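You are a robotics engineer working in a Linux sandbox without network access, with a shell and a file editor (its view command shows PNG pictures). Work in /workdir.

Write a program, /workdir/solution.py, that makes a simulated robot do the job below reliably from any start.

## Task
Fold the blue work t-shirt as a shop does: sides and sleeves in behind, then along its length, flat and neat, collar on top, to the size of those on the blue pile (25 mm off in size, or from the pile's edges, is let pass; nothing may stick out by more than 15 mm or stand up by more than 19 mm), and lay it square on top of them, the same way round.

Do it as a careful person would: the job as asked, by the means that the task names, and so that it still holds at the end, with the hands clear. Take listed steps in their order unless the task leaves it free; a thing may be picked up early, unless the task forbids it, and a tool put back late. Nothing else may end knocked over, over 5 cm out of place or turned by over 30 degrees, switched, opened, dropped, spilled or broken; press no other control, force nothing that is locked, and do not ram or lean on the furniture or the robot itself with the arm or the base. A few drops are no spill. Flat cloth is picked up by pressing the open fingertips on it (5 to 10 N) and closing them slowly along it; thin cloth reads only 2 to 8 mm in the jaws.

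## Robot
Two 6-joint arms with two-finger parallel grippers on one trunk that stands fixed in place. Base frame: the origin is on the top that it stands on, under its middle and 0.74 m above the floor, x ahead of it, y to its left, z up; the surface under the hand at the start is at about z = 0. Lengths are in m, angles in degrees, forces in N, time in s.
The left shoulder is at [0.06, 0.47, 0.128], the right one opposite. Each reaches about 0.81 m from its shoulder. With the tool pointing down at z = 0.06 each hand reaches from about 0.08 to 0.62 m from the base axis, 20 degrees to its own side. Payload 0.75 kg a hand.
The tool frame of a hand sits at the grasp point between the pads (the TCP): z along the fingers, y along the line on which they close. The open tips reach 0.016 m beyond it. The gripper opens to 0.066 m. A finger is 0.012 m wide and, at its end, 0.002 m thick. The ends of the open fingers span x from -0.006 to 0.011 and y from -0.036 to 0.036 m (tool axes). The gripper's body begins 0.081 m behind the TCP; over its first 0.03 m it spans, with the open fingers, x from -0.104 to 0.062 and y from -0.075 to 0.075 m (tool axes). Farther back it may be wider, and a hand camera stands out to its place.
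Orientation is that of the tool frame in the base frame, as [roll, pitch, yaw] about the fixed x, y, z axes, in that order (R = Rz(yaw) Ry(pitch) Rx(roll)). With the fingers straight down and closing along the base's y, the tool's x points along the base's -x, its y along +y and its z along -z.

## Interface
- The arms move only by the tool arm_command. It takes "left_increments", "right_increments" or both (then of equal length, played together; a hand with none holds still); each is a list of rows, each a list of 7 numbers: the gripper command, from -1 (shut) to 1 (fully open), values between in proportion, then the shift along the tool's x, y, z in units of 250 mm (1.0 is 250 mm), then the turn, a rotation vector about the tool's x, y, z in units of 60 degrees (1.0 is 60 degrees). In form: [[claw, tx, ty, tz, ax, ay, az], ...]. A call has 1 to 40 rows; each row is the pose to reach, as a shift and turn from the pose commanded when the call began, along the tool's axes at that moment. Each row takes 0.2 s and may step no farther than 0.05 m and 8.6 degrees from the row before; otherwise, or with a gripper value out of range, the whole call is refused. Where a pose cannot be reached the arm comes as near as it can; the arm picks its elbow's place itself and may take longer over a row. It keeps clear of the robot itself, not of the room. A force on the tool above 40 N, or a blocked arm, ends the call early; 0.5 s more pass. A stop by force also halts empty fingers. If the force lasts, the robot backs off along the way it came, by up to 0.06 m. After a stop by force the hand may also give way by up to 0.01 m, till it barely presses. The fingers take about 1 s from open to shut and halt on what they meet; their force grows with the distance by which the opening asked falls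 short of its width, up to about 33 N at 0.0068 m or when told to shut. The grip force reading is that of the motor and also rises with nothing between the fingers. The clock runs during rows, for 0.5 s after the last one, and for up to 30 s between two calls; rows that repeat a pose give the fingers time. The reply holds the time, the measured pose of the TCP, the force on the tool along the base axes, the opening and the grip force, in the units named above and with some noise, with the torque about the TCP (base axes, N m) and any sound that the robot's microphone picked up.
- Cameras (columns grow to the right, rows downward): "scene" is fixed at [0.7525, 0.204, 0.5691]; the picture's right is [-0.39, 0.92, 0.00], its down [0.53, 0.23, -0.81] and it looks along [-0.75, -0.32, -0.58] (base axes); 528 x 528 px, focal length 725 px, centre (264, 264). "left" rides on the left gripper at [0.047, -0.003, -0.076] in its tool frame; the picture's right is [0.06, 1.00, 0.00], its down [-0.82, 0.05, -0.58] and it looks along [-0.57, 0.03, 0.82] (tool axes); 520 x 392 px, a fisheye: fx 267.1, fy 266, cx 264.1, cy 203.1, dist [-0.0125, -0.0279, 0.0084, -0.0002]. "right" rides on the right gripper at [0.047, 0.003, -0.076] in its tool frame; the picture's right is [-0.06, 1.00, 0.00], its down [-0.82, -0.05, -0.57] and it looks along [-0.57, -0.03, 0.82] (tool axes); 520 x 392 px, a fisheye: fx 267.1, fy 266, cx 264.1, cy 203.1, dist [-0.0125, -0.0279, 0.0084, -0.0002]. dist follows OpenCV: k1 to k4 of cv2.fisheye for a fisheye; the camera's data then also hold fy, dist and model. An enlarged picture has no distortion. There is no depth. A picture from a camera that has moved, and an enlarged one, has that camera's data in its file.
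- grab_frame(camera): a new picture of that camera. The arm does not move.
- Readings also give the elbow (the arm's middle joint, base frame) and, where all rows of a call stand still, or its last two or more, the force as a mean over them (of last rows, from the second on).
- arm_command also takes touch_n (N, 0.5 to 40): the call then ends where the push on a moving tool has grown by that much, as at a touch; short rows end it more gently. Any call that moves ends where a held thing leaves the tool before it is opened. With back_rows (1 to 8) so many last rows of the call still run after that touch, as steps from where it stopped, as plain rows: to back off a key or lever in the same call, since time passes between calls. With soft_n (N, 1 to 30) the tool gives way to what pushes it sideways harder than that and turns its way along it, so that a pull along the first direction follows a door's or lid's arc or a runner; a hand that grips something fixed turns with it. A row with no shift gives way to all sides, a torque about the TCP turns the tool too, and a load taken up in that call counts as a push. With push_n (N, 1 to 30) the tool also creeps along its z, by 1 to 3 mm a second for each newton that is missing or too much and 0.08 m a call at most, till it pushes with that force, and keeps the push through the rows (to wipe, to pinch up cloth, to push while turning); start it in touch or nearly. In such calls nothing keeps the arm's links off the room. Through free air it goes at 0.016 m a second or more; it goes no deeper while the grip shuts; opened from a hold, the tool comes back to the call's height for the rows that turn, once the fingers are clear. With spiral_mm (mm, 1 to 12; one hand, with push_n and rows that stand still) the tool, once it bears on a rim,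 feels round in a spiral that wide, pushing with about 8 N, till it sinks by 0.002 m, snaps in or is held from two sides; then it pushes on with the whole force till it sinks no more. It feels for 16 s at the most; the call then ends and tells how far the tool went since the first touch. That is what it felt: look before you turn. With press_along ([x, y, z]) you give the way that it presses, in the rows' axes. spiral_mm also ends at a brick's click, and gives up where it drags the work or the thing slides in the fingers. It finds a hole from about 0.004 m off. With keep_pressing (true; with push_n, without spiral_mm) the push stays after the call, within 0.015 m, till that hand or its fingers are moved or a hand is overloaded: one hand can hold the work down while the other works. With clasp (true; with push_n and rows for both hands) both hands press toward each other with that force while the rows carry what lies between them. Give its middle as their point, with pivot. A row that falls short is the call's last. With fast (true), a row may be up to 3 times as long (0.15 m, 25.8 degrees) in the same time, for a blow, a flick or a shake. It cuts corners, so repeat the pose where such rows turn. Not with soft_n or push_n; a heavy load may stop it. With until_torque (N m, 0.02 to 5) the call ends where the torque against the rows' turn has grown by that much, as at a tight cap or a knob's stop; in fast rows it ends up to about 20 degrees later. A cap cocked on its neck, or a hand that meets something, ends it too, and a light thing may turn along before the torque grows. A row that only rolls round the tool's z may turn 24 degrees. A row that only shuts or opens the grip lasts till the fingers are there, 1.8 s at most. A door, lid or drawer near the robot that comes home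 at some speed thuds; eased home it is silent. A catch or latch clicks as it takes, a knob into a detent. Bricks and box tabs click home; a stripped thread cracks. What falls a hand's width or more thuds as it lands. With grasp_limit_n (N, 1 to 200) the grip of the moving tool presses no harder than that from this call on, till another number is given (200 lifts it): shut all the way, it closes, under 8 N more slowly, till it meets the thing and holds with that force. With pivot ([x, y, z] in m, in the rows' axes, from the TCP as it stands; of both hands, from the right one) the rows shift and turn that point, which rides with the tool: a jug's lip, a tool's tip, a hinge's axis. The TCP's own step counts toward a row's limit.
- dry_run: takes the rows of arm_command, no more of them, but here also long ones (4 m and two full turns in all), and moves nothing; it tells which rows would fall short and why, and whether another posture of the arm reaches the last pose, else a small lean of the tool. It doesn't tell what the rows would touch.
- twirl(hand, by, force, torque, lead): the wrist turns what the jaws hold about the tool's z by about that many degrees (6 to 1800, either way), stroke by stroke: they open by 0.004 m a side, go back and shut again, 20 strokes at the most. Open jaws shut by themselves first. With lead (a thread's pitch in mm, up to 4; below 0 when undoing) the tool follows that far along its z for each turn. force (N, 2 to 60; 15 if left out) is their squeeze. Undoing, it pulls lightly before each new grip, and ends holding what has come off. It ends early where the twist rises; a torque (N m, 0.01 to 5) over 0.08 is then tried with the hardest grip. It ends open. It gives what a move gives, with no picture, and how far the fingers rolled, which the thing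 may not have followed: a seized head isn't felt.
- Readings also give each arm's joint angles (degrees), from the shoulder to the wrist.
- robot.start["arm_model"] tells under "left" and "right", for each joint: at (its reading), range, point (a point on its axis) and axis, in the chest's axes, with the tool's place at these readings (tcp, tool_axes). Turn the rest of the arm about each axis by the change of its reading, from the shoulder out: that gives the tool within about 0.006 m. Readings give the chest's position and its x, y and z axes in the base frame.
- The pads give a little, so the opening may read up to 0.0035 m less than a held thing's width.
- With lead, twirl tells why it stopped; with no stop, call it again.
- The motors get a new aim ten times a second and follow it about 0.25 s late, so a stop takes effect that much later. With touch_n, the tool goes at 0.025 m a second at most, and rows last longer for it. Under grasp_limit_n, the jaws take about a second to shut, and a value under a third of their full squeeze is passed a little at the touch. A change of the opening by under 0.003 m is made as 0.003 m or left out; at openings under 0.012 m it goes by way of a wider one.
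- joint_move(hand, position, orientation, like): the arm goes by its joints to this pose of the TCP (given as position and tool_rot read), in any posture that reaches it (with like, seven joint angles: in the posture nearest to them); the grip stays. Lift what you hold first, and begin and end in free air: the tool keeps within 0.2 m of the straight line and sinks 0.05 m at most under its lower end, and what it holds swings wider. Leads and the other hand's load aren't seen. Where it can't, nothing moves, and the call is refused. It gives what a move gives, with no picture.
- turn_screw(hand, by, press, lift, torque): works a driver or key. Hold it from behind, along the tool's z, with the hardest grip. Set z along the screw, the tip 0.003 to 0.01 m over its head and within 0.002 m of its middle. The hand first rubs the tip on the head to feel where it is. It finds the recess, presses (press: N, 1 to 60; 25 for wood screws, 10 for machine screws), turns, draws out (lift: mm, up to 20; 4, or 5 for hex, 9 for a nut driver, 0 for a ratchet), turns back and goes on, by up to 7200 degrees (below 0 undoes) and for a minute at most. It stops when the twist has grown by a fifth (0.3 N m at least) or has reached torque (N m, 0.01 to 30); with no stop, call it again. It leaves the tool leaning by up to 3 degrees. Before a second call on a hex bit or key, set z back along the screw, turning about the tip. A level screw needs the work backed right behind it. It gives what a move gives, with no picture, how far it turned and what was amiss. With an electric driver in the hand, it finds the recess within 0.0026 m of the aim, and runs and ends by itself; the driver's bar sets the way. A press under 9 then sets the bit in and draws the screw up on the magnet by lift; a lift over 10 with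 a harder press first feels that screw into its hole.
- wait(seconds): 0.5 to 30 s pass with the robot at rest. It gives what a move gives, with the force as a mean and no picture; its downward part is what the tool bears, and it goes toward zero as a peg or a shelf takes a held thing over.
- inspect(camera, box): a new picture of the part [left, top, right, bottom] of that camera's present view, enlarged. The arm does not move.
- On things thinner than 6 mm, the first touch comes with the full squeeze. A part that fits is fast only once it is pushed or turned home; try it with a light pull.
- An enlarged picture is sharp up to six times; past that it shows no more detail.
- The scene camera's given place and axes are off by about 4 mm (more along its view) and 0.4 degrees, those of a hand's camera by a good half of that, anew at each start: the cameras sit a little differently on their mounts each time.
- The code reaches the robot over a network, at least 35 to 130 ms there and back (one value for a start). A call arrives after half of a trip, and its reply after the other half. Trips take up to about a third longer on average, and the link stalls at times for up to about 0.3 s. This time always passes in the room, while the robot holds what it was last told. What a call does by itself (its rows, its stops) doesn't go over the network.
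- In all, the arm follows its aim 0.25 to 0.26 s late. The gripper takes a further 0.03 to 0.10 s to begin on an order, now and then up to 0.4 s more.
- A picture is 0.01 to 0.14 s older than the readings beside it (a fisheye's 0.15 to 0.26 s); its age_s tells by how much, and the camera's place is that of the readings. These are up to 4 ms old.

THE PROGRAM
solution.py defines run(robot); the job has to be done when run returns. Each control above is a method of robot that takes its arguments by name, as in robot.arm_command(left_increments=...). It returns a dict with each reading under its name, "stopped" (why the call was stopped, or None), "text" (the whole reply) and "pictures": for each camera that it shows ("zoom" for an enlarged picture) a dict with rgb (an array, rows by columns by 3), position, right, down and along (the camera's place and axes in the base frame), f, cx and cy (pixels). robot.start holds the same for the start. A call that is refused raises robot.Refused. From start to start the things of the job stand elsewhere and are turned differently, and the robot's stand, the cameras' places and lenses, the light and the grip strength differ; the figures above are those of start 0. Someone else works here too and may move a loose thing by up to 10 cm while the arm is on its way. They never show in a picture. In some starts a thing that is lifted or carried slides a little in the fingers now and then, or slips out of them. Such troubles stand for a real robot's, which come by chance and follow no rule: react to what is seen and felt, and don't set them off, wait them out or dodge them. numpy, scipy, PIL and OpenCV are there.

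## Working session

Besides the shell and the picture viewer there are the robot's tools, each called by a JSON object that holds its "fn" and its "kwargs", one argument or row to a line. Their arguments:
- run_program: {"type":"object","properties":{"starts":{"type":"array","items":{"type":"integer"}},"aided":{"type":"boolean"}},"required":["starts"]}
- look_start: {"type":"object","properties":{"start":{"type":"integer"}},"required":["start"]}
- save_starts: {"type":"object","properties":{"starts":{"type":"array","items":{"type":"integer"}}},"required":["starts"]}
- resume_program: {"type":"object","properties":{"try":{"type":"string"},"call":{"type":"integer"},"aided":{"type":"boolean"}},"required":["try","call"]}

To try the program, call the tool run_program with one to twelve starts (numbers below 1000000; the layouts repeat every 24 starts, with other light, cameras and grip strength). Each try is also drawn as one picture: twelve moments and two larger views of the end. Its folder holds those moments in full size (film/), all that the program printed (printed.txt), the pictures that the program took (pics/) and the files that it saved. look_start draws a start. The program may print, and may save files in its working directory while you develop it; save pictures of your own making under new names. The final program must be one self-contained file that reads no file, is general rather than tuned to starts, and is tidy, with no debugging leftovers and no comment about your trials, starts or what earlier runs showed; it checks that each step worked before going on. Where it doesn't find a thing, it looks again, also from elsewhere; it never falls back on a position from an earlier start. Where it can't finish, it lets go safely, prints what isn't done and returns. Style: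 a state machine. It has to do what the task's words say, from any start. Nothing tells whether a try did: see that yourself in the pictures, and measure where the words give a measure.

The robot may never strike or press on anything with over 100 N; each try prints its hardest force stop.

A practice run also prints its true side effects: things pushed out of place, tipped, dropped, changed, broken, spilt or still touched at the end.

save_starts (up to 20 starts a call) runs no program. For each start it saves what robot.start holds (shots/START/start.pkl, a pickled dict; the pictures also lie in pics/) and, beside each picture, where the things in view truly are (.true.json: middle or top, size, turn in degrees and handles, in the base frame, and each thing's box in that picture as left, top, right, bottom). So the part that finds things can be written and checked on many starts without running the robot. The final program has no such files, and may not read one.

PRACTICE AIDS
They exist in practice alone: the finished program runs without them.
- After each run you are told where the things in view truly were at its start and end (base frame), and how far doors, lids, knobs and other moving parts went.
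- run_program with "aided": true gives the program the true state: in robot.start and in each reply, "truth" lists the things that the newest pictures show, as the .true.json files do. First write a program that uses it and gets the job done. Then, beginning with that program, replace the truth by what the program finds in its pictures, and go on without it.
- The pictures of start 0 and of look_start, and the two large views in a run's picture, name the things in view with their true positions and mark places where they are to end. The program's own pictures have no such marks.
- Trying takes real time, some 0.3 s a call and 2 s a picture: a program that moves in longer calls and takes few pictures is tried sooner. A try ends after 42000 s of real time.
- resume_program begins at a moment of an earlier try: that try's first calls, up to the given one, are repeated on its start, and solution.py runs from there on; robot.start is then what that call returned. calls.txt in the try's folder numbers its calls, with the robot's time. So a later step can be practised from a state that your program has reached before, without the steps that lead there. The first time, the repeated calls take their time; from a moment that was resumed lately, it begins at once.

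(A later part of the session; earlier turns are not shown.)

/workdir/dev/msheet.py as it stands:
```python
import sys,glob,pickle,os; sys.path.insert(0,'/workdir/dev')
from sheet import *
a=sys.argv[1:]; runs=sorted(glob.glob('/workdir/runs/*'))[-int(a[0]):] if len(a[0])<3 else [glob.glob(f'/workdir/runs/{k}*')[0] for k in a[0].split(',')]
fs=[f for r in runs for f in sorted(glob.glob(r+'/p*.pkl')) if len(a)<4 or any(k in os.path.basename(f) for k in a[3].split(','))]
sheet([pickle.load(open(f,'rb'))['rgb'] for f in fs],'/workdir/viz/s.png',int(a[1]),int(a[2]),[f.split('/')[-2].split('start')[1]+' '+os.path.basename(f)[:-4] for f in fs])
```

{"fn": "run_program", "kwargs": {
  "starts": [218,74,146,50,171,147,179,299,11,227,219,155],
  "aided": true
}}

```text
start 218: the program ran to its end; ended at 48 s after 23 calls; force stops 0; side effects: none; picture: runs/012_start218/film.png
truly, at the start (base frame, m): blue work t-shirt middle [0.35, -0.206, 0.021], its own corners (two of the hem, then the upper outer ends) [[0.51, 0.032, 0.012], [0.488, -0.131, 0.002], [0.335, -0.394, 0.008], [0.347, -0.131, 0.035]], the middle of its top edge [0.371, -0.405, 0.002], 23% lying open; folded blue work t-shirt middle [0.347, 0.246, 0.029], turned 102.0 degrees; folded blue work t-shirt middle [0.334, 0.234, 0.009], turned 100.0 degrees
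truly, at the end (base frame, m): blue work t-shirt middle [0.433, -0.318, 0.005], its own corners (two of the hem, then the upper outer ends) [[0.275, -0.696, 0.002], [0.595, -0.639, 0.016], [0.49, -0.142, 0.001], [0.161, -0.16, 0.001]], the middle of its top edge [0.443, -0.024, 0.002], 78% lying open; folded blue work t-shirt middle [0.347, 0.246, 0.029], turned 102.0 degrees; folded blue work t-shirt middle [0.334, 0.234, 0.009], turned 100.0 degrees
[3 t=4.3 real=18] pressed L [0.249 0.204 0.199] F[-3.5  5.6 -2. ] w0.0659 g0.1 R [ 0.509 -0.417  0.017] F[ 2.1 -0.9 14.5] w0.0542 g0.0
[4 t=7.0 real=97] shut L [0.249 0.204 0.199] F[-2.9  5.3 -1.5] w0.0659 g0.1 R [ 0.508 -0.402  0.017] F[-1.4  4.1  6.9] w0.0048 g26.2
[7 t=13.8 real=510] put L [0.249 0.204 0.199] F[-3.9  5.4 -2.9] w0.0659 g0.2 R [ 0.221 -0.144  0.135] F[4.6 7.8 0.2] w0.043 g0.0
   truth [[0.511, 0.032, 0.013], [0.488, -0.131, 0.002], [0.127, -0.223, 0.004], [0.341, -0.128, 0.041]] N [0.142, -0.181, 0.041] open 0.21 top 0.071
[11 t=18.3 real=574] pressed L [ 0.17  -0.051  0.018] F[ 1.  -2.2 13.9] w0.055 g0.9 R [ 0.435 -0.172  0.162] F[-9.4 -7.4 -4.3] w0.043 g0.0
[12 t=23.9 real=761] shut L [ 0.184 -0.047  0.016] F[2.1 3.5 8.9] w0.0018 g4.6 R [ 0.435 -0.172  0.162] F[-8.8 -8.1 -3.1] w0.043 g0.1
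[15 t=27.6 real=877] pressed L [0.157 0.016 0.083] F[  2.4 -11.5  -2.4] w0.0016 g4.4 R [ 0.473 -0.117  0.022] F[ 4.8  3.5 15.8] w0.0544 g0.0
[16 t=33.3 real=1015] shut L [0.157 0.016 0.083] F[  2.4 -11.5  -2.8] w0.0016 g4.2 R [ 0.465 -0.106  0.02 ] F[ 4.7  8.2 14.2] w0.0058 g4.0
[17 t=33.3 real=1019] both L [0.157 0.016 0.083] F[  2.4 -11.5  -2.8] w0.0016 g4.2 R [ 0.465 -0.106  0.02 ] F[ 4.7  8.2 14.2] w0.0058 g4.0
   truth [[0.511, 0.033, 0.012], [0.471, -0.095, 0.006], [0.111, -0.152, 0.006], [0.334, -0.124, 0.043]] N [0.114, -0.122, 0.036] open 0.21 top 0.089
[19 t=38.3 real=1113] up L [ 0.242 -0.026  0.552] F[-1.5  3.  -8.1] w0.0016 g4.4 R [ 0.241 -0.633  0.581] F[ -0.7   4.4 -12.1] w0.0035 g31.7
   truth [[0.212, -0.685, 0.171], [0.238, -0.647, 0.583], [0.253, -0.134, 0.415], [0.24, -0.146, 0.043]] N [0.225, -0.032, 0.408] open 0.1 top 0.599
[22 t=47.9 real=1197] laid L [0.251 0.301 0.298] F[ 4.3 -3.3  4.3] w0.0395 g0.1 R [ 0.099 -0.756  0.243] F[ 0.9 -1.4 -1.7] w0.0395 g0.1
   truth [[0.275, -0.696, 0.002], [0.595, -0.639, 0.016], [0.49, -0.142, 0.001], [0.161, -0.16, 0.001]] N [0.443, -0.024, 0.002] open 0.78 top 0.038

start 74: the program ran to its end; ended at 45 s after 23 calls; force stops 3, the hardest at 40 N; side effects: none; picture: runs/012_start74/film.png
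truly, at the start (base frame, m): blue work t-shirt middle [0.35, -0.206, 0.021], its own corners (two of the hem, then the upper outer ends) [[0.51, 0.032, 0.012], [0.488, -0.131, 0.002], [0.335, -0.394, 0.008], [0.347, -0.131, 0.035]], the middle of its top edge [0.371, -0.405, 0.002], 23% lying open; folded blue work t-shirt middle [0.347, 0.246, 0.029], turned 102.0 degrees; folded blue work t-shirt middle [0.334, 0.234, 0.009], turned 100.0 degrees
truly, at the end (base frame, m): blue work t-shirt middle [0.324, -0.154, 0.033], its own corners (two of the hem, then the upper outer ends) [[0.511, 0.029, 0.012], [0.488, -0.13, 0.002], [0.313, -0.25, 0.074], [0.358, -0.134, 0.032]], the middle of its top edge [0.329, -0.215, 0.038], 16% lying open; folded blue work t-shirt middle [0.347, 0.246, 0.029], turned 102.0 degrees; folded blue work t-shirt middle [0.334, 0.234, 0.009], turned 100.0 degrees
 4.  -1.6] w0.066 g0.0 R [ 0.509 -0.397  0.016] F[0.4 5.5 6.2] w0.0062 g12.0
[6 t=15.1 real=357] offer L [ 0.25  -0.019  0.245] F[-1.4  6.8 -0.1] w0.066 g0.1 R [ 0.279 -0.113  0.258] F[-2.1 -3.2 -0.2] w0.0042 g32.9
   truth [[0.509, 0.032, 0.012], [0.488, -0.131, 0.002], [0.284, -0.225, 0.12], [0.347, -0.131, 0.038]] N [0.302, -0.184, 0.134] open 0.15 top 0.259
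[10 t=22.2 real=597] taken L [ 0.285 -0.122  0.234] F[-7.1 26.5  4. ] w0.0196 g32.8 R [ 0.314 -0.138  0.254] F[  4.8 -18.6  -3.4] w0.004 g32.4
  stopped: stopped in row 1 (right hand): the force on the tool passed its limit at 40 N (the readings are from after the stop) (hand on the other arm); the commanded pose is now the measured one
[12 t=23.1 real=636] handed L [ 0.283 -0.122  0.232] F[-1.8  5.2  1.7] w0.0172 g32.5 R [ 0.324 -0.146  0.253] F[ 2.7 -1.9 -2.5] w0.0348 g0.2
   truth [[0.509, 0.032, 0.012], [0.488, -0.131, 0.002], [0.298, -0.243, 0.104], [0.348, -0.131, 0.037]] N [0.322, -0.206, 0.12] open 0.15 top 0.253
  stopped: stopped in row 8 (right hand): the force on the tool passed its limit at 40 N (the readings are from after the stop) (hand on the other arm); the commanded pose is now the measured one
  stopped: stopped in row 10 (right hand): the force on the tool passed its limit at 40 N (the readings are from after the stop) (hand on the other arm); the commanded pose is now the measured one
[15 t=29.8 real=793] pressed L [ 0.392 -0.038  0.141] F[-1.8  0.1 -0.5] w0.0 g25.2 R [ 0.468 -0.098  0.068] F[13.2 10.  -0.1] w0.0552 g0.1
[16 t=31.2 real=795] shut L [ 0.392 -0.038  0.14 ] F[-0.9  1.1 -0.1] w0.0 g25.7 R [ 0.468 -0.098  0.068] F[ 4.1  3.3 -3.2] w0.0 g19.8
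[17 t=31.2 real=795] both L [ 0.392 -0.038  0.14 ] F[-0.9  1.1 -0.1] w0.0 g25.7 R [ 0.468 -0.098  0.068] F[ 4.1  3.3 -3.2] w0.0 g19.8
   truth [[0.511, 0.029, 0.012], [0.488, -0.13, 0.002], [0.313, -0.25, 0.074], [0.358, -0.134, 0.032]] N [0.329, -0.215, 0.038] open 0.16 top 0.101
[19 t=32.4 real=797] up L [ 0.392 -0.037  0.14 ] F[ 2.4 -2.7 -3. ] w0.0 g25.8 R [ 0.46  -0.103  0.084] F[11.5 10.3 -1.1] w0.0 g20.1
   truth [[0.511, 0.029, 0.012], [0.488, -0.13, 0.002], [0.313, -0.25, 0.074], [0.358, -0.134, 0.032]] N [0.329, -0.215, 0.038] open 0.16 top 0.101
[22 t=45.1 real=809] laid L [0.249 0.297 0.299] F[ 4.  -4.1  3.5] w0.04 g0.1 R [ 0.102 -0.751  0.242] F[ 1.1 -5.2  1.4] w0.04 g0.0
   truth [[0.511, 0.029, 0.012], [0.488, -0.13, 0.002], [0.313, -0.25, 0.074], [0.358, -0.134, 0.032]] N [0.329, -0.215, 0.038] open 0.16 top 0.101

start 146: the program ran to its end; ended at 38 s after 23 calls; force stops 0; side effects: none; picture: runs/012_start146/film.png
truly, at the start (base frame, m): blue work t-shirt middle [0.35, -0.206, 0.021], its own corners (two of the hem, then the upper outer ends) [[0.51, 0.032, 0.012], [0.488, -0.131, 0.002], [0.335, -0.394, 0.008], [0.347, -0.131, 0.035]], the middle of its top edge [0.371, -0.405, 0.002], 23% lying open; folded blue work t-shirt middle [0.347, 0.247, 0.029], turned 102.0 degrees; folded blue work t-shirt middle [0.334, 0.234, 0.009], turned 100.0 degrees
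truly, at the end (base frame, m): blue work t-shirt middle [0.436, -0.319, 0.007], its own corners (two of the hem, then the upper outer ends) [[0.276, -0.683, 0.002], [0.58, -0.651, 0.006], [0.483, -0.152, 0.001], [0.24, -0.142, 0.001]], the middle of its top edge [0.461, -0.018, 0.002], 69% lying open; folded blue work t-shirt middle [0.347, 0.247, 0.029], turned 102.0 degrees; folded blue work t-shirt middle [0.334, 0.234, 0.009], turned 100.0 degrees
[3 t=4.1 real=19] pressed L [0.249 0.203 0.199] F[-3.4  5.4 -2.4] w0.0659 g0.1 R [ 0.51  -0.416  0.017] F[ 2.  -0.7 13.1] w0.0545 g0.0
[4 t=6.3 real=81] shut L [0.249 0.203 0.199] F[-2.   5.6 -1.2] w0.0659 g0.0 R [ 0.509 -0.4    0.016] F[ 4.2  5.5 10.6] w0.0067 g9.7
[7 t=13.0 real=353] put L [0.249 0.203 0.199] F[-3.2  4.2 -2.9] w0.0659 g0.1 R [ 0.22  -0.142  0.135] F[ 2.7  8.  -0.1] w0.0432 g0.2
   truth [[0.51, 0.032, 0.013], [0.488, -0.131, 0.002], [0.129, -0.224, 0.006], [0.34, -0.127, 0.042]] N [0.165, -0.187, 0.049] open 0.21 top 0.071
[11 t=17.1 real=444] pressed L [ 0.17  -0.051  0.017] F[-1.3  3.3 11.1] w0.0551 g0.4 R [ 0.438 -0.174  0.163] F[-10.2  -7.2  -4.8] w0.0432 g0.0
[12 t=18.4 real=496] shut L [ 0.163 -0.055  0.018] F[-1.8 -0.1 10.6] w0.003 g25.0 R [ 0.438 -0.174  0.163] F[-10.3  -7.6  -4.2] w0.0432 g0.1
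[15 t=21.9 real=617] pressed L [0.175 0.023 0.082] F[  3.  -12.2  -1.6] w0.003 g24.8 R [ 0.472 -0.116  0.021] F[ 3.5  2.3 16. ] w0.0554 g0.0
[16 t=24.2 real=705] shut L [0.175 0.023 0.082] F[  2.8 -11.6  -1.8] w0.003 g24.9 R [ 0.466 -0.107  0.02 ] F[-2.   1.  11.1] w0.0046 g25.2
[17 t=24.2 real=708] both L [0.175 0.023 0.082] F[  2.8 -11.6  -1.8] w0.003 g24.9 R [ 0.466 -0.107  0.02 ] F[-2.   1.  11.1] w0.0046 g25.2
   truth [[0.513, 0.036, 0.005], [0.469, -0.098, 0.008], [0.117, -0.117, 0.006], [0.333, -0.116, 0.05]] N [0.147, -0.105, 0.051] open 0.21 top 0.099
[19 t=29.2 real=856] up L [ 0.239 -0.028  0.55 ] F[  4.2 -14.   10.4] w0.003 g25.5 R [ 0.244 -0.63   0.577] F[ -1.6   6.3 -11.5] w0.0043 g25.0
   truth [[0.224, -0.675, 0.174], [0.239, -0.643, 0.58], [0.253, -0.135, 0.411], [0.218, -0.142, 0.051]] N [0.227, -0.026, 0.415] open 0.11 top 0.599
[22 t=38.2 real=979] laid L [0.252 0.301 0.297] F[ 5.  -3.9  3.4] w0.04 g0.0 R [ 0.097 -0.759  0.244] F[-0.1 -4.3  0.2] w0.0392 g0.0
   truth [[0.276, -0.683, 0.002], [0.58, -0.651, 0.006], [0.483, -0.152, 0.001], [0.24, -0.142, 0.001]] N [0.461, -0.018, 0.002] open 0.69 top 0.04

start 50: the program ran to its end; ended at 41 s after 23 calls; force stops 0; side effects: none; picture: runs/012_start50/film.png
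truly, at the start (base frame, m): blue work t-shirt middle [0.35, -0.206, 0.021], its own corners (two of the hem, then the upper outer ends) [[0.51, 0.032, 0.012], [0.488, -0.131, 0.002], [0.335, -0.394, 0.008], [0.347, -0.131, 0.035]], the middle of its top edge [0.371, -0.405, 0.002], 23% lying open; folded blue work t-shirt middle [0.347, 0.247, 0.029], turned 102.0 degrees; folded blue work t-shirt middle [0.334, 0.234, 0.009], turned 100.0 degrees
truly, at the end (base frame, m): blue work t-shirt middle [0.325, -0.6, 0.025], its own corners (two of the hem, then the upper outer ends) [[0.324, -0.8, 0.011], [0.612, -0.638, 0.019], [0.264, -0.655, 0.007], [0.362, -0.431, 0.003]], the middle of its top edge [0.219, -0.571, 0.002], 26% lying open; folded blue work t-shirt middle [0.347, 0.247, 0.029], turned 102.0 degrees; folded blue work t-shirt middle [0.334, 0.234, 0.009], turned 100.0 degrees
[3 t=4.1 real=18] pressed L [0.249 0.203 0.199] F[-3.8  4.9 -3. ] w0.0659 g0.1 R [ 0.51  -0.419  0.018] F[ 2.5 -0.4 13.4] w0.0552 g0.1
[4 t=6.0 real=72] shut L [0.249 0.203 0.199] F[-3.2  5.4 -2.3] w0.0659 g0.0 R [ 0.509 -0.404  0.016] F[2.2 4.1 7.3] w0.0048 g32.8
[6 t=11.0 real=248] offer L [ 0.251 -0.02   0.243] F[-2.7  7.3  0. ] w0.0659 g0.2 R [ 0.276 -0.11   0.26 ] F[-1.4 -1.8  0.3] w0.0041 g33.0
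   truth [[0.51, 0.032, 0.012], [0.488, -0.131, 0.002], [0.279, -0.222, 0.12], [0.345, -0.131, 0.038]] N [0.299, -0.182, 0.134] open 0.15 top 0.258
[10 t=17.9 real=485] taken L [ 0.281 -0.118  0.234] F[-7.8 26.4  4.4] w0.02 g33.0 R [ 0.309 -0.134  0.255] F[  5.3 -17.8  -2.8] w0.0035 g32.8
[12 t=20.2 real=565] handed L [ 0.213 -0.142  0.276] F[-13.9   7.9  17.9] w0.0087 g32.7 R [ 0.252 -0.175  0.286] F[ 24.    2.2 -17.2] w0.0405 g0.0
   truth [[0.51, 0.032, 0.012], [0.488, -0.131, 0.002], [0.249, -0.252, 0.126], [0.346, -0.131, 0.038]] N [0.27, -0.219, 0.16] open 0.16 top 0.294
[15 t=25.4 real=712] pressed L [0.214 0.014 0.166] F[ 2.8 -9.4 -0.9] w0.0 g17.0 R [ 0.473 -0.115  0.021] F[ 4.6  3.9 15.6] w0.0547 g0.0
[16 t=27.8 real=802] shut L [0.214 0.014 0.166] F[ 2.8 -9.5 -0.4] w0.0 g17.2 R [ 0.468 -0.108  0.02 ] F[ 6.3  7.7 14.3] w0.0041 g33.0
[17 t=27.8 real=805] both L [0.214 0.014 0.166] F[ 2.8 -9.5 -0.4] w0.0 g17.2 R [ 0.468 -0.108  0.02 ] F[ 6.3  7.7 14.3] w0.0041 g33.0
   truth [[0.509, 0.025, 0.01], [0.474, -0.097, 0.001], [0.145, -0.223, 0.002], [0.345, -0.135, 0.04]] N [0.239, -0.187, 0.063] open 0.21 top 0.086
[19 t=32.5 real=933] up L [ 0.237 -0.03   0.549] F[ 3.1 -9.1 11. ] w0.0 g17.2 R [ 0.243 -0.615  0.579] F[ -1.    2.9 -14.2] w0.0036 g32.7
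   truth [[0.149, -0.688, 0.198], [0.244, -0.632, 0.578], [0.259, -0.645, 0.032], [0.362, -0.43, 0.001]] N [0.22, -0.57, 0.007] open 0.12 top 0.604
[22 t=40.9 real=1053] laid L [0.248 0.298 0.294] F[ 3.6 -4.2  3.4] w0.04 g0.0 R [ 0.103 -0.753  0.242] F[ 0.1 -5.1 -0.1] w0.0398 g0.0
   truth [[0.324, -0.8, 0.011], [0.612, -0.638, 0.019], [0.264, -0.655, 0.007], [0.362, -0.431, 0.003]] N [0.219, -0.571, 0.002] open 0.26 top 0.084

start 171: the program ran to its end; ended at 44 s after 23 calls; force stops 0; side effects: none; picture: runs/012_start171/film.png
truly, at the start (base frame, m): blue work t-shirt middle [0.333, -0.264, 0.021], its own corners (two of the hem, then the upper outer ends) [[0.562, -0.092, 0.012], [0.488, -0.238, 0.002], [0.258, -0.437, 0.008], [0.354, -0.193, 0.035]], the middle of its top edge [0.288, -0.46, 0.002], 23% lying open; folded blue work t-shirt middle [0.358, 0.295, 0.029], turned 103.0 degrees; folded blue work t-shirt middle [0.346, 0.283, 0.009], turned 100.0 degrees
truly, at the end (base frame, m): blue work t-shirt middle [0.443, -0.316, 0.007], its own corners (two of the hem, then the upper outer ends) [[0.276, -0.664, 0.002], [0.591, -0.666, 0.007], [0.493, -0.154, 0.001], [0.135, -0.126, 0.005]], the middle of its top edge [0.5, -0.015, 0.002], 72% lying open; folded blue work t-shirt middle [0.358, 0.295, 0.029], turned 103.0 degrees; folded blue work t-shirt middle [0.346, 0.283, 0.009], turned 100.0 degrees
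[3 t=4.1 real=17] pressed L [0.248 0.203 0.198] F[-4.   4.7 -3. ] w0.066 g0.1 R [ 0.414 -0.515  0.017] F[ 0.4  0.3 15.3] w0.0555 g0.1
[4 t=6.5 real=86] shut L [0.248 0.203 0.198] F[-4.   5.2 -2.4] w0.066 g0.0 R [ 0.407 -0.535  0.016] F[-10.8  -8.   14.5] w0.0045 g32.8
[7 t=13.7 real=360] put L [0.248 0.203 0.198] F[-3.6  4.8 -2.6] w0.066 g0.0 R [ 0.221 -0.143  0.132] F[ 3.9  7.5 -1.5] w0.0428 g0.1
   truth [[0.562, -0.092, 0.013], [0.488, -0.238, 0.002], [0.106, -0.212, 0.001], [0.348, -0.187, 0.041]] N [0.12, -0.172, 0.04] open 0.21 top 0.071
[11 t=18.2 real=439] pressed L [ 0.17  -0.053  0.019] F[-0.7  0.4 13.9] w0.055 g0.1 R [ 0.441 -0.274  0.162] F[-8.2 -3.6 -2.6] w0.0428 g0.1
[12 t=23.7 real=640] shut L [ 0.16  -0.057  0.02 ] F[-3.7  5.8 11. ] w0.0063 g5.5 R [ 0.442 -0.274  0.163] F[-7.7 -4.3 -2.7] w0.0428 g0.1
[15 t=27.8 real=775] pressed L [0.178 0.024 0.08 ] F[  2.8 -11.9  -1.3] w0.003 g33.2 R [ 0.477 -0.221  0.017] F[ 1.4  0.5 12.4] w0.0548 g0.1
[16 t=30.0 real=846] shut L [0.178 0.024 0.08 ] F[  3.4 -11.6  -2.3] w0.003 g33.3 R [ 0.471 -0.209  0.017] F[ 0.3  3.  12.6] w0.004 g32.6
[17 t=30.0 real=849] both L [0.178 0.024 0.08 ] F[  3.4 -11.6  -2.3] w0.003 g33.3 R [ 0.471 -0.209  0.017] F[ 0.3  3.  12.6] w0.004 g32.6
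   truth [[0.565, -0.089, 0.009], [0.475, -0.209, 0.005], [0.111, -0.104, 0.003], [0.339, -0.167, 0.052]] N [0.137, -0.086, 0.05] open 0.22 top 0.1
[19 t=34.4 real=956] up L [ 0.238 -0.028  0.549] F[-2.1  2.2 -9.5] w0.003 g33.5 R [ 0.241 -0.635  0.577] F[-1.4  6.1 -7.6] w0.004 g33.2
   truth [[0.233, -0.645, 0.153], [0.254, -0.645, 0.571], [0.258, -0.133, 0.408], [0.229, -0.101, 0.081]] N [0.211, -0.021, 0.456] open 0.1 top 0.589
  !! margin left -3.7 [ 41.82  -18.287  95.123   0.    103.165   0.   ]
[22 t=43.7 real=1095] laid L [0.252 0.298 0.297] F[ 3.1 -2.7  3.8] w0.04 g0.0 R [ 0.099 -0.755  0.243] F[-0.6 -1.5 -3.1] w0.04 g0.1
   truth [[0.276, -0.664, 0.002], [0.591, -0.666, 0.007], [0.493, -0.154, 0.001], [0.135, -0.126, 0.005]] N [0.5, -0.015, 0.002] open 0.72 top 0.043

start 147: the program ran to its end; ended at 42 s after 23 calls; force stops 0; side effects: none; picture: runs/012_start147/film.png
truly, at the start (base frame, m): blue work t-shirt middle [0.333, -0.264, 0.021], its own corners (two of the hem, then the upper outer ends) [[0.562, -0.092, 0.012], [0.488, -0.238, 0.002], [0.258, -0.437, 0.008], [0.354, -0.193, 0.035]], the middle of its top edge [0.288, -0.46, 0.002], 23% lying open; folded blue work t-shirt middle [0.358, 0.295, 0.029], turned 103.0 degrees; folded blue work t-shirt middle [0.345, 0.283, 0.009], turned 100.0 degrees
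truly, at the end (base frame, m): blue work t-shirt middle [0.451, -0.229, 0.011], its own corners (two of the hem, then the upper outer ends) [[0.277, -0.596, 0.002], [0.535, -0.423, 0.016], [0.483, -0.052, 0.01], [0.215, -0.101, 0.001]], the middle of its top edge [0.523, -0.084, 0.046], 56% lying open; folded blue work t-shirt middle [0.358, 0.295, 0.029], turned 103.0 degrees; folded blue work t-shirt middle [0.345, 0.283, 0.009], turned 100.0 degrees
[3 t=4.2 real=18] pressed L [0.25  0.202 0.198] F[-3.7  6.2 -2.1] w0.066 g0.0 R [ 0.416 -0.516  0.017] F[-3.7  0.2 13.1] w0.0549 g0.4
[4 t=9.9 real=181] shut L [0.25  0.202 0.198] F[-4.7  5.7 -2.9] w0.066 g0.1 R [ 0.419 -0.51   0.017] F[-3.9  2.8 12.1] w0.0074 g6.6
[6 t=15.2 real=370] offer L [ 0.248 -0.018  0.245] F[-1.   7.  -0.1] w0.066 g0.1 R [ 0.273 -0.11   0.257] F[-2.8 -5.  -0.9] w0.0065 g3.8
   truth [[0.562, -0.092, 0.013], [0.488, -0.238, 0.002], [0.234, -0.208, 0.129], [0.35, -0.189, 0.04]] N [0.279, -0.184, 0.14] open 0.16 top 0.278
[10 t=19.1 real=493] taken L [ 0.276 -0.125  0.229] F[-1.   4.7  1.4] w0.0062 g21.7 R [ 0.271 -0.107  0.258] F[-3.  -3.9  0. ] w0.0074 g7.1
[12 t=21.3 real=580] handed L [ 0.273 -0.127  0.228] F[-1.1  4.2  1.2] w0.0059 g20.0 R [ 0.244 -0.175  0.31 ] F[3.4 5.1 2.3] w0.0425 g0.1
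   truth [[0.562, -0.093, 0.013], [0.488, -0.238, 0.002], [0.228, -0.198, 0.13], [0.349, -0.189, 0.041]] N [0.269, -0.19, 0.152] open 0.16 top 0.27
[15 t=26.8 real=797] pressed L [ 0.172 -0.     0.195] F[ 1.7 -5.   0.3] w0.0059 g20.4 R [ 0.478 -0.22   0.017] F[2.  0.3 6.3] w0.0549 g0.1
[16 t=28.2 real=848] shut L [ 0.172 -0.     0.195] F[ 2.2 -4.7 -0.5] w0.0059 g19.7 R [ 0.473 -0.208  0.017] F[ 3.8  5.4 11.2] w0.0034 g26.9
[17 t=28.2 real=852] both L [ 0.172 -0.     0.195] F[ 2.2 -4.7 -0.5] w0.0059 g19.7 R [ 0.473 -0.208  0.017] F[ 3.8  5.4 11.2] w0.0034 g26.9
   truth [[0.563, -0.093, 0.009], [0.461, -0.219, 0.009], [0.118, -0.03, 0.082], [0.333, -0.056, 0.037]] N [0.149, -0.036, 0.12] open 0.19 top 0.242
[19 t=32.7 real=970] up L [ 0.232 -0.034  0.545] F[-1.6 -2.2 -9.2] w0.0062 g21.2 R [ 0.242 -0.608  0.582] F[ -0.5  11.7 -11.4] w0.0034 g26.9
   truth [[0.232, -0.591, 0.151], [0.242, -0.607, 0.565], [0.18, -0.088, 0.453], [0.229, -0.114, 0.139]] N [0.199, -0.112, 0.503] open 0.1 top 0.594
[22 t=42.0 real=1127] laid L [0.259 0.306 0.299] F[ 3.9 -3.6  3.8] w0.04 g0.1 R [ 0.088 -0.76   0.244] F[ 0.8 -7.6  2.9] w0.0394 g0.1
   truth [[0.277, -0.596, 0.002], [0.535, -0.423, 0.016], [0.483, -0.052, 0.01], [0.215, -0.101, 0.001]] N [0.523, -0.084, 0.046] open 0.56 top 0.052

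start 179: the program ran to its end; ended at 42 s after 23 calls; force stops 0; side effects: none; picture: runs/012_start179/film.png
truly, at the start (base frame, m): blue work t-shirt middle [0.317, -0.177, 0.021], its own corners (two of the hem, then the upper outer ends) [[0.507, 0.038, 0.012], [0.463, -0.121, 0.002], [0.277, -0.361, 0.008], [0.323, -0.103, 0.035]], the middle of its top edge [0.311, -0.378, 0.002], 23% lying open; folded blue work t-shirt middle [0.368, 0.313, 0.029], turned 71.0 degrees; folded blue work t-shirt middle [0.354, 0.304, 0.009], turned 69.0 degrees
truly, at the end (base frame, m): blue work t-shirt middle [0.328, -0.588, 0.023], its own corners (two of the hem, then the upper outer ends) [[0.231, -0.748, 0.029], [0.614, -0.652, 0.04], [0.257, -0.619, 0.004], [0.424, -0.381, 0.019]], the middle of its top edge [0.175, -0.57, 0.01], 27% lying open; folded blue work t-shirt middle [0.368, 0.313, 0.029], turned 71.0 degrees; folded blue work t-shirt middle [0.354, 0.304, 0.009], turned 69.0 degrees
[3 t=4.2 real=27] pressed L [0.247 0.204 0.197] F[-3.8  5.7 -3. ] w0.066 g0.0 R [ 0.446 -0.407  0.02 ] F[-0.4 -0.6 10.6] w0.0545 g0.1
[4 t=9.8 real=191] shut L [0.247 0.204 0.197] F[-3.7  4.9 -2.5] w0.066 g0.0 R [ 0.446 -0.404  0.019] F[3.4 1.6 9.4] w0.0046 g5.0
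[7 t=16.4 real=433] put L [0.247 0.204 0.197] F[-4.2  6.7 -2.5] w0.066 g0.1 R [ 0.22  -0.146  0.135] F[4.2 8.  0.1] w0.0432 g0.0
   truth [[0.507, 0.037, 0.013], [0.463, -0.121, 0.002], [0.141, -0.229, 0.002], [0.323, -0.102, 0.038]] N [0.124, -0.197, 0.005] open 0.21 top 0.074
[11 t=20.4 real=491] pressed L [ 0.17  -0.051  0.018] F[ 0.8 -1.9 15.7] w0.0552 g0.4 R [ 0.415 -0.159  0.165] F[-8.5 -6.7 -2.5] w0.0432 g0.0
[12 t=21.9 real=542] shut L [ 0.192 -0.043  0.017] F[ 2.9 12.  13.9] w0.0 g14.2 R [ 0.415 -0.159  0.165] F[-7.9 -7.3 -3.2] w0.0432 g0.1
[15 t=25.5 real=600] pressed L [0.15  0.014 0.081] F[  1.6 -12.1  -1.5] w0.0 g14.2 R [ 0.449 -0.104  0.02 ] F[ 3.7  2.5 15.8] w0.0545 g0.1
[16 t=27.9 real=690] shut L [0.15  0.014 0.081] F[  2.8 -11.7  -1.2] w0.0 g14.0 R [ 0.442 -0.094  0.019] F[ 6.   9.1 13. ] w0.0043 g19.5
[17 t=27.9 real=693] both L [0.15  0.014 0.081] F[  2.8 -11.7  -1.2] w0.0 g14.0 R [ 0.442 -0.094  0.019] F[ 6.   9.1 13. ] w0.0043 g19.5
   truth [[0.507, 0.037, 0.013], [0.452, -0.098, 0.002], [0.141, -0.229, 0.002], [0.324, -0.105, 0.038]] N [0.124, -0.197, 0.005] open 0.2 top 0.073
[19 t=32.7 real=850] up L [ 0.243 -0.024  0.552] F[-0.1  0.4 -2.4] w0.0 g14.4 R [ 0.237 -0.632  0.578] F[ -2.4   2.1 -13.4] w0.0041 g20.1
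   truth [[0.152, -0.654, 0.165], [0.25, -0.637, 0.564], [0.251, -0.614, 0.026], [0.426, -0.384, 0.02]] N [0.174, -0.567, 0.012] open 0.16 top 0.584
[22 t=41.4 real=974] laid L [0.251 0.3   0.296] F[ 4.9 -3.8  4.6] w0.0401 g0.1 R [ 0.1   -0.754  0.244] F[ 1.3 -6.1  1.6] w0.0401 g0.1
   truth [[0.231, -0.748, 0.029], [0.614, -0.652, 0.04], [0.257, -0.619, 0.004], [0.424, -0.381, 0.019]] N [0.175, -0.57, 0.01] open 0.27 top 0.086

start 299: the program ran to its end; ended at 41 s after 23 calls; force stops 0; side effects: none; picture: runs/012_start299/film.png
truly, at the start (base frame, m): blue work t-shirt middle [0.317, -0.177, 0.021], its own corners (two of the hem, then the upper outer ends) [[0.507, 0.038, 0.012], [0.463, -0.121, 0.002], [0.277, -0.361, 0.008], [0.323, -0.103, 0.035]], the middle of its top edge [0.311, -0.378, 0.002], 23% lying open; folded blue work t-shirt middle [0.368, 0.313, 0.029], turned 71.0 degrees; folded blue work t-shirt middle [0.354, 0.304, 0.009], turned 69.0 degrees
truly, at the end (base frame, m): blue work t-shirt middle [0.459, -0.291, 0.014], its own corners (two of the hem, then the upper outer ends) [[0.241, -0.555, 0.002], [0.582, -0.652, 0.009], [0.53, -0.143, 0.015], [0.237, -0.077, 0.007]], the middle of its top edge [0.566, -0.173, 0.058], 48% lying open; folded blue work t-shirt middle [0.368, 0.313, 0.029], turned 71.0 degrees; folded blue work t-shirt middle [0.354, 0.304, 0.009], turned 69.0 degrees
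[3 t=4.1 real=20] pressed L [0.248 0.202 0.2  ] F[-1.2  1.5  1.5] w0.066 g0.0 R [ 0.447 -0.406  0.019] F[ 1.9  0.  15.6] w0.0547 g0.0
[4 t=5.9 real=77] shut L [0.248 0.202 0.2  ] F[-0.7  1.2  1.5] w0.066 g0.1 R [ 0.447 -0.405  0.018] F[-1.5  0.1 12.4] w0.0061 g17.1
[6 t=11.3 real=269] offer L [ 0.251 -0.018  0.239] F[-1.6  7.3 -1.7] w0.066 g0.0 R [ 0.269 -0.104  0.257] F[-2.9 -5.7 -0.7] w0.0056 g16.1
   truth [[0.507, 0.037, 0.012], [0.463, -0.121, 0.002], [0.25, -0.194, 0.135], [0.323, -0.102, 0.037]] N [0.288, -0.161, 0.147] open 0.15 top 0.284
[10 t=14.2 real=379] taken L [ 0.271 -0.119  0.226] F[-0.1  8.7  0.5] w0.0167 g22.0 R [ 0.274 -0.106  0.262] F[-0.7 -4.9  1.7] w0.0053 g15.2
[12 t=20.4 real=615] handed L [ 0.274 -0.121  0.233] F[ 0.8 -2.5  0.6] w0.0031 g21.9 R [ 0.234 -0.169  0.308] F[2.6 4.3 1.1] w0.0432 g0.0
   truth [[0.507, 0.037, 0.013], [0.463, -0.121, 0.002], [0.232, -0.175, 0.135], [0.321, -0.101, 0.038]] N [0.278, -0.151, 0.149] open 0.15 top 0.285
[15 t=25.8 real=809] pressed L [ 0.167 -0.001  0.194] F[ 2.2 -7.6 -0.8] w0.0031 g22.2 R [ 0.451 -0.103  0.02 ] F[-2.4 -3.4 13.8] w0.0547 g0.0
[16 t=27.3 real=863] shut L [ 0.167 -0.001  0.194] F[ 1.1 -9.3 -1.8] w0.0031 g22.2 R [ 0.443 -0.093  0.02 ] F[-7.7 -4.1 11.6] w0.0041 g22.5
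[17 t=27.3 real=866] both L [ 0.167 -0.001  0.194] F[ 1.1 -9.3 -1.8] w0.0031 g22.2 R [ 0.443 -0.093  0.02 ] F[-7.7 -4.1 11.6] w0.0041 g22.5
   truth [[0.508, 0.041, 0.01], [0.446, -0.104, 0.001], [0.119, -0.021, 0.096], [0.289, -0.052, 0.057]] N [0.186, 0.005, 0.125] open 0.18 top 0.25
[19 t=32.1 real=994] up L [ 0.232 -0.041  0.535] F[ -0.1 -10.   -5.3] w0.0031 g21.7 R [ 0.246 -0.604  0.578] F[ -0.3  12.3 -13.2] w0.0041 g22.1
   truth [[0.224, -0.58, 0.138], [0.255, -0.606, 0.555], [0.18, -0.089, 0.456], [0.178, -0.103, 0.143]] N [0.211, -0.103, 0.513] open 0.12 top 0.581
[22 t=40.6 real=1144] laid L [0.26  0.31  0.299] F[ 4.2 -4.7  4.5] w0.0401 g0.1 R [ 0.088 -0.765  0.247] F[ 0.4 -8.1  2.2] w0.0401 g0.1
   truth [[0.241, -0.555, 0.002], [0.582, -0.652, 0.009], [0.53, -0.143, 0.015], [0.237, -0.077, 0.007]] N [0.566, -0.173, 0.058] open 0.48 top 0.074

start 11: the program ran to its end; ended at 38 s after 23 calls; force stops 0; side effects: none; picture: runs/012_start11/film.png
truly, at the start (base frame, m): blue work t-shirt middle [0.317, -0.177, 0.021], its own corners (two of the hem, then the upper outer ends) [[0.507, 0.038, 0.012], [0.463, -0.121, 0.002], [0.277, -0.361, 0.008], [0.323, -0.103, 0.035]], the middle of its top edge [0.311, -0.378, 0.002], 23% lying open; folded blue work t-shirt middle [0.368, 0.313, 0.029], turned 71.0 degrees; folded blue work t-shirt middle [0.354, 0.304, 0.009], turned 69.0 degrees
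truly, at the end (base frame, m): blue work t-shirt middle [0.327, -0.594, 0.025], its own corners (two of the hem, then the upper outer ends) [[0.194, -0.669, 0.008], [0.589, -0.605, 0.026], [0.233, -0.594, 0.014], [0.454, -0.44, 0.014]], the middle of its top edge [0.186, -0.57, 0.007], 26% lying open; folded blue work t-shirt middle [0.368, 0.313, 0.029], turned 71.0 degrees; folded blue work t-shirt middle [0.354, 0.304, 0.009], turned 69.0 degrees
[3 t=4.3 real=34] pressed L [0.248 0.203 0.195] F[-4.4  6.  -3.5] w0.0661 g0.0 R [ 0.447 -0.409  0.02 ] F[-2.2 -1.5 14.5] w0.054 g0.0
[4 t=6.7 real=108] shut L [0.248 0.203 0.195] F[-3.8  6.1 -3.1] w0.0661 g0.1 R [ 0.448 -0.403  0.019] F[-1.2  0.7 10.3] w0.0034 g24.5
[7 t=13.3 real=359] put L [0.248 0.203 0.195] F[-4.1  5.9 -3.8] w0.0661 g0.0 R [ 0.224 -0.147  0.129] F[ 4.4  6.8 -0.1] w0.0433 g0.0
   truth [[0.507, 0.038, 0.012], [0.463, -0.121, 0.002], [0.135, -0.232, 0.002], [0.322, -0.102, 0.038]] N [0.126, -0.199, 0.005] open 0.21 top 0.074
[11 t=17.2 real=431] pressed L [ 0.17  -0.051  0.018] F[ 1.  -5.4 14.7] w0.0551 g0.3 R [ 0.418 -0.158  0.163] F[-8.5 -7.8 -2.4] w0.0433 g0.2
[12 t=18.6 real=474] shut L [ 0.193 -0.041  0.017] F[ 3.3  7.5 13.5] w0.0 g18.7 R [ 0.418 -0.158  0.163] F[-7.9 -8.1 -4. ] w0.0433 g0.1
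[15 t=22.1 real=515] pressed L [0.149 0.012 0.082] F[  3.3 -11.7  -1.2] w0.0 g18.8 R [ 0.447 -0.103  0.02 ] F[ 3.7  2.7 14.7] w0.0547 g0.0
[16 t=24.3 real=596] shut L [0.149 0.012 0.082] F[  2.  -12.6  -2.1] w0.0 g18.7 R [ 0.442 -0.096  0.019] F[-4.9 -3.3  9.2] w0.0042 g24.1
[17 t=24.3 real=600] both L [0.149 0.012 0.082] F[  2.  -12.6  -2.1] w0.0 g18.7 R [ 0.442 -0.096  0.019] F[-4.9 -3.3  9.2] w0.0042 g24.1
   truth [[0.508, 0.036, 0.013], [0.452, -0.1, 0.003], [0.135, -0.232, 0.002], [0.323, -0.106, 0.038]] N [0.126, -0.199, 0.003] open 0.2 top 0.073
[19 t=29.4 real=762] up L [ 0.241 -0.021  0.551] F[-1.6  4.9 -7.9] w0.0 g19.0 R [ 0.245 -0.634  0.572] F[ -2.1   2.1 -10.2] w0.0042 g24.0
   truth [[0.202, -0.651, 0.152], [0.258, -0.639, 0.557], [0.238, -0.595, 0.022], [0.453, -0.441, 0.014]] N [0.186, -0.573, 0.01] open 0.18 top 0.579
  !! margin left -2.1 [ 41.82  -18.287  95.123   0.    103.165   0.   ]
[22 t=38.1 real=929] laid L [0.245 0.298 0.295] F[ 4.7 -4.8  3.5] w0.0399 g0.1 R [ 0.1   -0.759  0.242] F[ 0.1 -5.3  0.2] w0.0403 g0.1
   truth [[0.194, -0.669, 0.008], [0.589, -0.605, 0.026], [0.233, -0.594, 0.014], [0.454, -0.44, 0.014]] N [0.186, -0.57, 0.007] open 0.26 top 0.092

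start 227: the program ran to its end; ended at 45 s after 23 calls; force stops 0; side effects: none; picture: runs/012_start227/film.png
truly, at the start (base frame, m): blue work t-shirt middle [0.317, -0.177, 0.021], its own corners (two of the hem, then the upper outer ends) [[0.507, 0.038, 0.012], [0.463, -0.121, 0.002], [0.277, -0.361, 0.008], [0.323, -0.103, 0.035]], the middle of its top edge [0.311, -0.378, 0.002], 23% lying open; folded blue work t-shirt middle [0.368, 0.313, 0.029], turned 71.0 degrees; folded blue work t-shirt middle [0.354, 0.304, 0.009], turned 69.0 degrees
truly, at the end (base frame, m): blue work t-shirt middle [0.425, -0.266, 0.012], its own corners (two of the hem, then the upper outer ends) [[0.253, -0.58, 0.002], [0.545, -0.603, 0.032], [0.488, -0.094, 0.001], [0.203, -0.076, 0.001]], the middle of its top edge [0.508, -0.077, 0.042], 56% lying open; folded blue work t-shirt middle [0.368, 0.313, 0.029], turned 71.0 degrees; folded blue work t-shirt middle [0.354, 0.304, 0.009], turned 69.0 degrees
[3 t=4.2 real=30] pressed L [0.248 0.205 0.198] F[-5.4  4.3 -3. ] w0.066 g0.1 R [ 0.447 -0.406  0.019] F[ 1.6  1.3 11.7] w0.0552 g0.0
[4 t=9.7 real=207] shut L [0.248 0.205 0.198] F[-4.1  5.5 -3.4] w0.066 g0.1 R [ 0.448 -0.405  0.018] F[2.2 1.  8.6] w0.0068 g6.2
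[6 t=15.1 real=397] offer L [ 0.251 -0.022  0.245] F[-2.2  8.  -1.2] w0.066 g0.1 R [ 0.27  -0.104  0.257] F[-3.7 -5.7 -1.6] w0.0036 g33.2
   truth [[0.507, 0.037, 0.012], [0.463, -0.121, 0.002], [0.261, -0.188, 0.13], [0.322, -0.102, 0.037]] N [0.294, -0.152, 0.14] open 0.15 top 0.281
[10 t=18.5 real=521] taken L [ 0.271 -0.116  0.226] F[-0.7  7.8  0.4] w0.0184 g29.4 R [ 0.274 -0.105  0.26 ] F[ 0.4 -4.2 -0.8] w0.0032 g33.0
[12 t=24.9 real=812] handed L [ 0.269 -0.117  0.226] F[-2.   6.8 -0.4] w0.0028 g13.4 R [ 0.234 -0.168  0.309] F[2.4 5.6 2. ] w0.0432 g0.1
   truth [[0.507, 0.037, 0.012], [0.463, -0.121, 0.002], [0.262, -0.184, 0.125], [0.322, -0.102, 0.037]] N [0.29, -0.151, 0.143] open 0.15 top 0.28
[15 t=29.9 real=956] pressed L [ 0.172 -0.005  0.198] F[ 2.1 -9.7 -0.1] w0.0028 g13.4 R [ 0.448 -0.104  0.02 ] F[-6.  -6.3 15. ] w0.055 g0.1
[16 t=31.7 real=997] shut L [ 0.172 -0.005  0.198] F[ 2.9 -8.9 -0.5] w0.0028 g13.6 R [ 0.443 -0.094  0.019] F[ 4.4  6.8 15.3] w0.0038 g33.4
[17 t=31.7 real=999] both L [ 0.172 -0.005  0.198] F[ 2.9 -8.9 -0.5] w0.0028 g13.6 R [ 0.443 -0.094  0.019] F[ 4.4  6.8 15.3] w0.0038 g33.4
   truth [[0.508, 0.042, 0.009], [0.447, -0.104, 0.004], [0.161, -0.049, 0.106], [0.287, -0.048, 0.058]] N [0.199, -0.012, 0.122] open 0.18 top 0.256
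[19 t=36.7 real=1120] up L [ 0.235 -0.039  0.54 ] F[-1.1 -5.7 -7.7] w0.0028 g13.6 R [ 0.243 -0.608  0.58 ] F[2.5 7.6 4.8] w0.0038 g33.1
   truth [[0.275, -0.593, 0.137], [0.253, -0.609, 0.562], [0.228, -0.064, 0.455], [0.23, -0.113, 0.125]] N [0.215, -0.055, 0.501] open 0.11 top 0.584
  !! margin left -2.6 [ 41.82  -18.287  95.123   0.    103.165   0.   ]
[22 t=44.9 real=1228] laid L [0.256 0.305 0.3  ] F[ 4.2 -3.9  5.1] w0.0398 g0.0 R [ 0.094 -0.767  0.245] F[ 0.3 -7.   2.3] w0.0398 g0.0
   truth [[0.253, -0.58, 0.002], [0.545, -0.603, 0.032], [0.488, -0.094, 0.001], [0.203, -0.076, 0.001]] N [0.508, -0.077, 0.042] open 0.56 top 0.055

start 219: the program ran to its end; ended at 44 s after 23 calls; force stops 0; side effects: none; picture: runs/012_start219/film.png
truly, at the start (base frame, m): blue work t-shirt middle [0.333, -0.264, 0.021], its own corners (two of the hem, then the upper outer ends) [[0.562, -0.092, 0.012], [0.488, -0.238, 0.002], [0.258, -0.437, 0.008], [0.354, -0.193, 0.035]], the middle of its top edge [0.288, -0.46, 0.002], 23% lying open; folded blue work t-shirt middle [0.358, 0.295, 0.029], turned 103.0 degrees; folded blue work t-shirt middle [0.346, 0.283, 0.009], turned 100.0 degrees
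truly, at the end (base frame, m): blue work t-shirt middle [0.424, -0.296, 0.008], its own corners (two of the hem, then the upper outer ends) [[0.254, -0.648, 0.002], [0.637, -0.65, 0.006], [0.44, -0.139, 0.001], [0.211, -0.097, 0.001]], the middle of its top edge [0.491, -0.016, 0.002], 70% lying open; folded blue work t-shirt middle [0.358, 0.295, 0.029], turned 103.0 degrees; folded blue work t-shirt middle [0.346, 0.283, 0.009], turned 100.0 degrees
[3 t=4.3 real=18] pressed L [0.25  0.203 0.199] F[-4.1  5.7 -3.5] w0.0659 g0.1 R [ 0.415 -0.515  0.017] F[ 0.5 -0.1  8.6] w0.055 g0.1
[4 t=9.9 real=176] shut L [0.25  0.203 0.199] F[-4.5  5.1 -3.3] w0.0659 g0.1 R [ 0.411 -0.526  0.016] F[-4.  -3.8  7.4] w0.0074 g5.6
[7 t=17.0 real=440] put L [0.25  0.203 0.199] F[-3.2  5.6 -2.8] w0.0659 g0.1 R [ 0.221 -0.142  0.135] F[2.8 6.1 0.2] w0.0426 g0.0
   truth [[0.562, -0.093, 0.013], [0.488, -0.238, 0.002], [0.122, -0.208, 0.001], [0.348, -0.188, 0.04]] N [0.115, -0.169, 0.015] open 0.21 top 0.071
[11 t=21.5 real=504] pressed L [ 0.17  -0.053  0.02 ] F[ 0.3 -2.4 12.2] w0.055 g0.2 R [ 0.44  -0.274  0.159] F[-7.8 -5.1 -3.2] w0.0426 g0.0
[12 t=23.6 real=573] shut L [ 0.161 -0.057  0.02 ] F[-2.1 -0.4 12.6] w0.0051 g31.9 R [ 0.44  -0.274  0.159] F[-8.2 -4.  -2.8] w0.0426 g0.2
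[15 t=27.2 real=704] pressed L [0.176 0.025 0.083] F[  3.4 -11.5  -2.2] w0.0051 g32.3 R [ 0.477 -0.221  0.017] F[ 2.1  1.7 14.4] w0.055 g0.0
[16 t=29.7 real=789] shut L [0.176 0.025 0.083] F[  2.  -11.6  -2.5] w0.0051 g31.5 R [ 0.471 -0.209  0.017] F[-2.3  2.9 12.2] w0.0042 g32.0
[17 t=29.7 real=795] both L [0.176 0.025 0.083] F[  2.  -11.6  -2.5] w0.0051 g31.5 R [ 0.471 -0.209  0.017] F[-2.3  2.9 12.2] w0.0042 g32.0
   truth [[0.565, -0.091, 0.009], [0.474, -0.209, 0.006], [0.129, -0.11, 0.001], [0.34, -0.171, 0.048]] N [0.12, -0.071, 0.014] open 0.22 top 0.093
[19 t=34.5 real=949] up L [ 0.241 -0.032  0.541] F[ 0.5 -4.1 -2.9] w0.0048 g32.4 R [ 0.24  -0.631  0.58 ] F[ -1.3   4.4 -10.6] w0.0038 g31.9
   truth [[0.229, -0.656, 0.156], [0.25, -0.64, 0.573], [0.257, -0.149, 0.394], [0.223, -0.106, 0.069]] N [0.228, -0.029, 0.442] open 0.1 top 0.595
  !! margin left -5.9 [ 41.82  -18.287  95.123   0.    103.165   0.   ]
[22 t=44.0 real=1099] laid L [0.249 0.299 0.297] F[ 4.7 -4.6  2.9] w0.0397 g0.0 R [ 0.103 -0.758  0.24 ] F[ 1.5 -3.8 -1.3] w0.04 g0.0
   truth [[0.254, -0.648, 0.002], [0.637, -0.65, 0.006], [0.44, -0.139, 0.001], [0.211, -0.097, 0.001]] N [0.491, -0.016, 0.002] open 0.7 top 0.046

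start 155: the program ran to its end; ended at 45 s after 23 calls; force stops 1, the hardest at 60 N; side effects: none; picture: runs/012_start155/film.png
truly, at the start (base frame, m): blue work t-shirt middle [0.317, -0.177, 0.021], its own corners (two of the hem, then the upper outer ends) [[0.507, 0.038, 0.012], [0.463, -0.121, 0.002], [0.277, -0.361, 0.008], [0.323, -0.103, 0.035]], the middle of its top edge [0.311, -0.378, 0.002], 23% lying open; folded blue work t-shirt middle [0.368, 0.313, 0.029], turned 71.0 degrees; folded blue work t-shirt middle [0.354, 0.304, 0.009], turned 69.0 degrees
truly, at the end (base frame, m): blue work t-shirt middle [0.425, -0.277, 0.013], its own corners (two of the hem, then the upper outer ends) [[0.22, -0.579, 0.002], [0.542, -0.633, 0.003], [0.49, -0.111, 0.017], [0.181, -0.084, 0.001]], the middle of its top edge [0.527, -0.144, 0.052], 53% lying open; folded blue work t-shirt middle [0.368, 0.313, 0.029], turned 71.0 degrees; folded blue work t-shirt middle [0.354, 0.304, 0.009], turned 69.0 degrees
[3 t=4.1 real=18] pressed L [0.249 0.208 0.197] F[-4.4  4.7 -2.9] w0.066 g0.1 R [ 0.448 -0.405  0.018] F[ 0.5  0.4 13.8] w0.0553 g0.1
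[4 t=9.7 real=186] shut L [0.249 0.208 0.197] F[-3.6  6.4 -2. ] w0.066 g0.1 R [ 0.448 -0.402  0.017] F[-2.3  2.5 10.5] w0.0062 g10.2
[6 t=15.1 real=376] offer L [ 0.249 -0.025  0.246] F[-1.4  9.1 -0.5] w0.066 g0.1 R [ 0.271 -0.105  0.257] F[-3.5 -5.6 -1.2] w0.0048 g32.8
   truth [[0.507, 0.037, 0.012], [0.463, -0.121, 0.002], [0.264, -0.198, 0.136], [0.323, -0.102, 0.037]] N [0.295, -0.161, 0.148] open 0.15 top 0.283
[10 t=18.4 real=549] taken L [ 0.269 -0.118  0.226] F[-1.6  6.2  0.3] w0.0205 g33.3 R [ 0.274 -0.106  0.258] F[-1.4 -6.9  0.8] w0.0044 g33.1
  stopped: stopped in row 4 (right hand): the force on the tool passed its limit at 60 N (the readings are from after the stop) (hand on the other arm); the commanded pose is now the measured one
[12 t=24.6 real=1004] handed L [ 0.227 -0.137  0.234] F[ 1.6 -2.9 -1.1] w0.0101 g1.8 R [ 0.228 -0.127  0.282] F[ 0.7 -5.8 -2. ] w0.0119 g0.1
   truth [[0.506, 0.037, 0.013], [0.463, -0.121, 0.002], [0.232, -0.212, 0.121], [0.323, -0.103, 0.037]] N [0.259, -0.18, 0.147] open 0.16 top 0.281
[15 t=29.8 real=1117] pressed L [ 0.169 -0.001  0.198] F[ 2.1 -9.9 -0.9] w0.0031 g10.9 R [ 0.451 -0.105  0.021] F[ 5.1  2.8 13.9] w0.0544 g0.0
[16 t=31.2 real=1140] shut L [ 0.169 -0.001  0.198] F[  2.8 -10.1  -0.7] w0.0031 g11.1 R [ 0.443 -0.096  0.02 ] F[ 0.5  3.4 10.1] w0.0038 g33.2
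[17 t=31.2 real=1142] both L [ 0.169 -0.001  0.198] F[  2.8 -10.1  -0.7] w0.0031 g11.1 R [ 0.443 -0.096  0.02 ] F[ 0.5  3.4 10.1] w0.0038 g33.2
   truth [[0.508, 0.041, 0.01], [0.447, -0.107, 0.001], [0.14, -0.054, 0.099], [0.288, -0.044, 0.056]] N [0.186, -0.024, 0.118] open 0.18 top 0.234
[19 t=36.0 real=1224] up L [ 0.237 -0.04   0.536] F[  1.8 -11.8   1.7] w0.0034 g12.5 R [ 0.241 -0.608  0.581] F[-1.2  9.5 -7.8] w0.0038 g33.2
   truth [[0.246, -0.593, 0.144], [0.251, -0.61, 0.56], [0.182, -0.129, 0.483], [0.151, -0.155, 0.154]] N [0.221, -0.112, 0.513] open 0.11 top 0.581
[22 t=44.4 real=1312] laid L [0.258 0.304 0.302] F[ 4.9 -3.9  4.8] w0.0391 g0.1 R [ 0.093 -0.769  0.243] F[ 1.  -5.5  0.9] w0.0398 g0.0
   truth [[0.22, -0.579, 0.002], [0.542, -0.633, 0.003], [0.49, -0.111, 0.017], [0.181, -0.084, 0.001]] N [0.527, -0.144, 0.052] open 0.53 top 0.078
```

```bash
cd /workdir; python3 dev/msheet.py 12 6 320 up,laid
```

```text
(no output)
```

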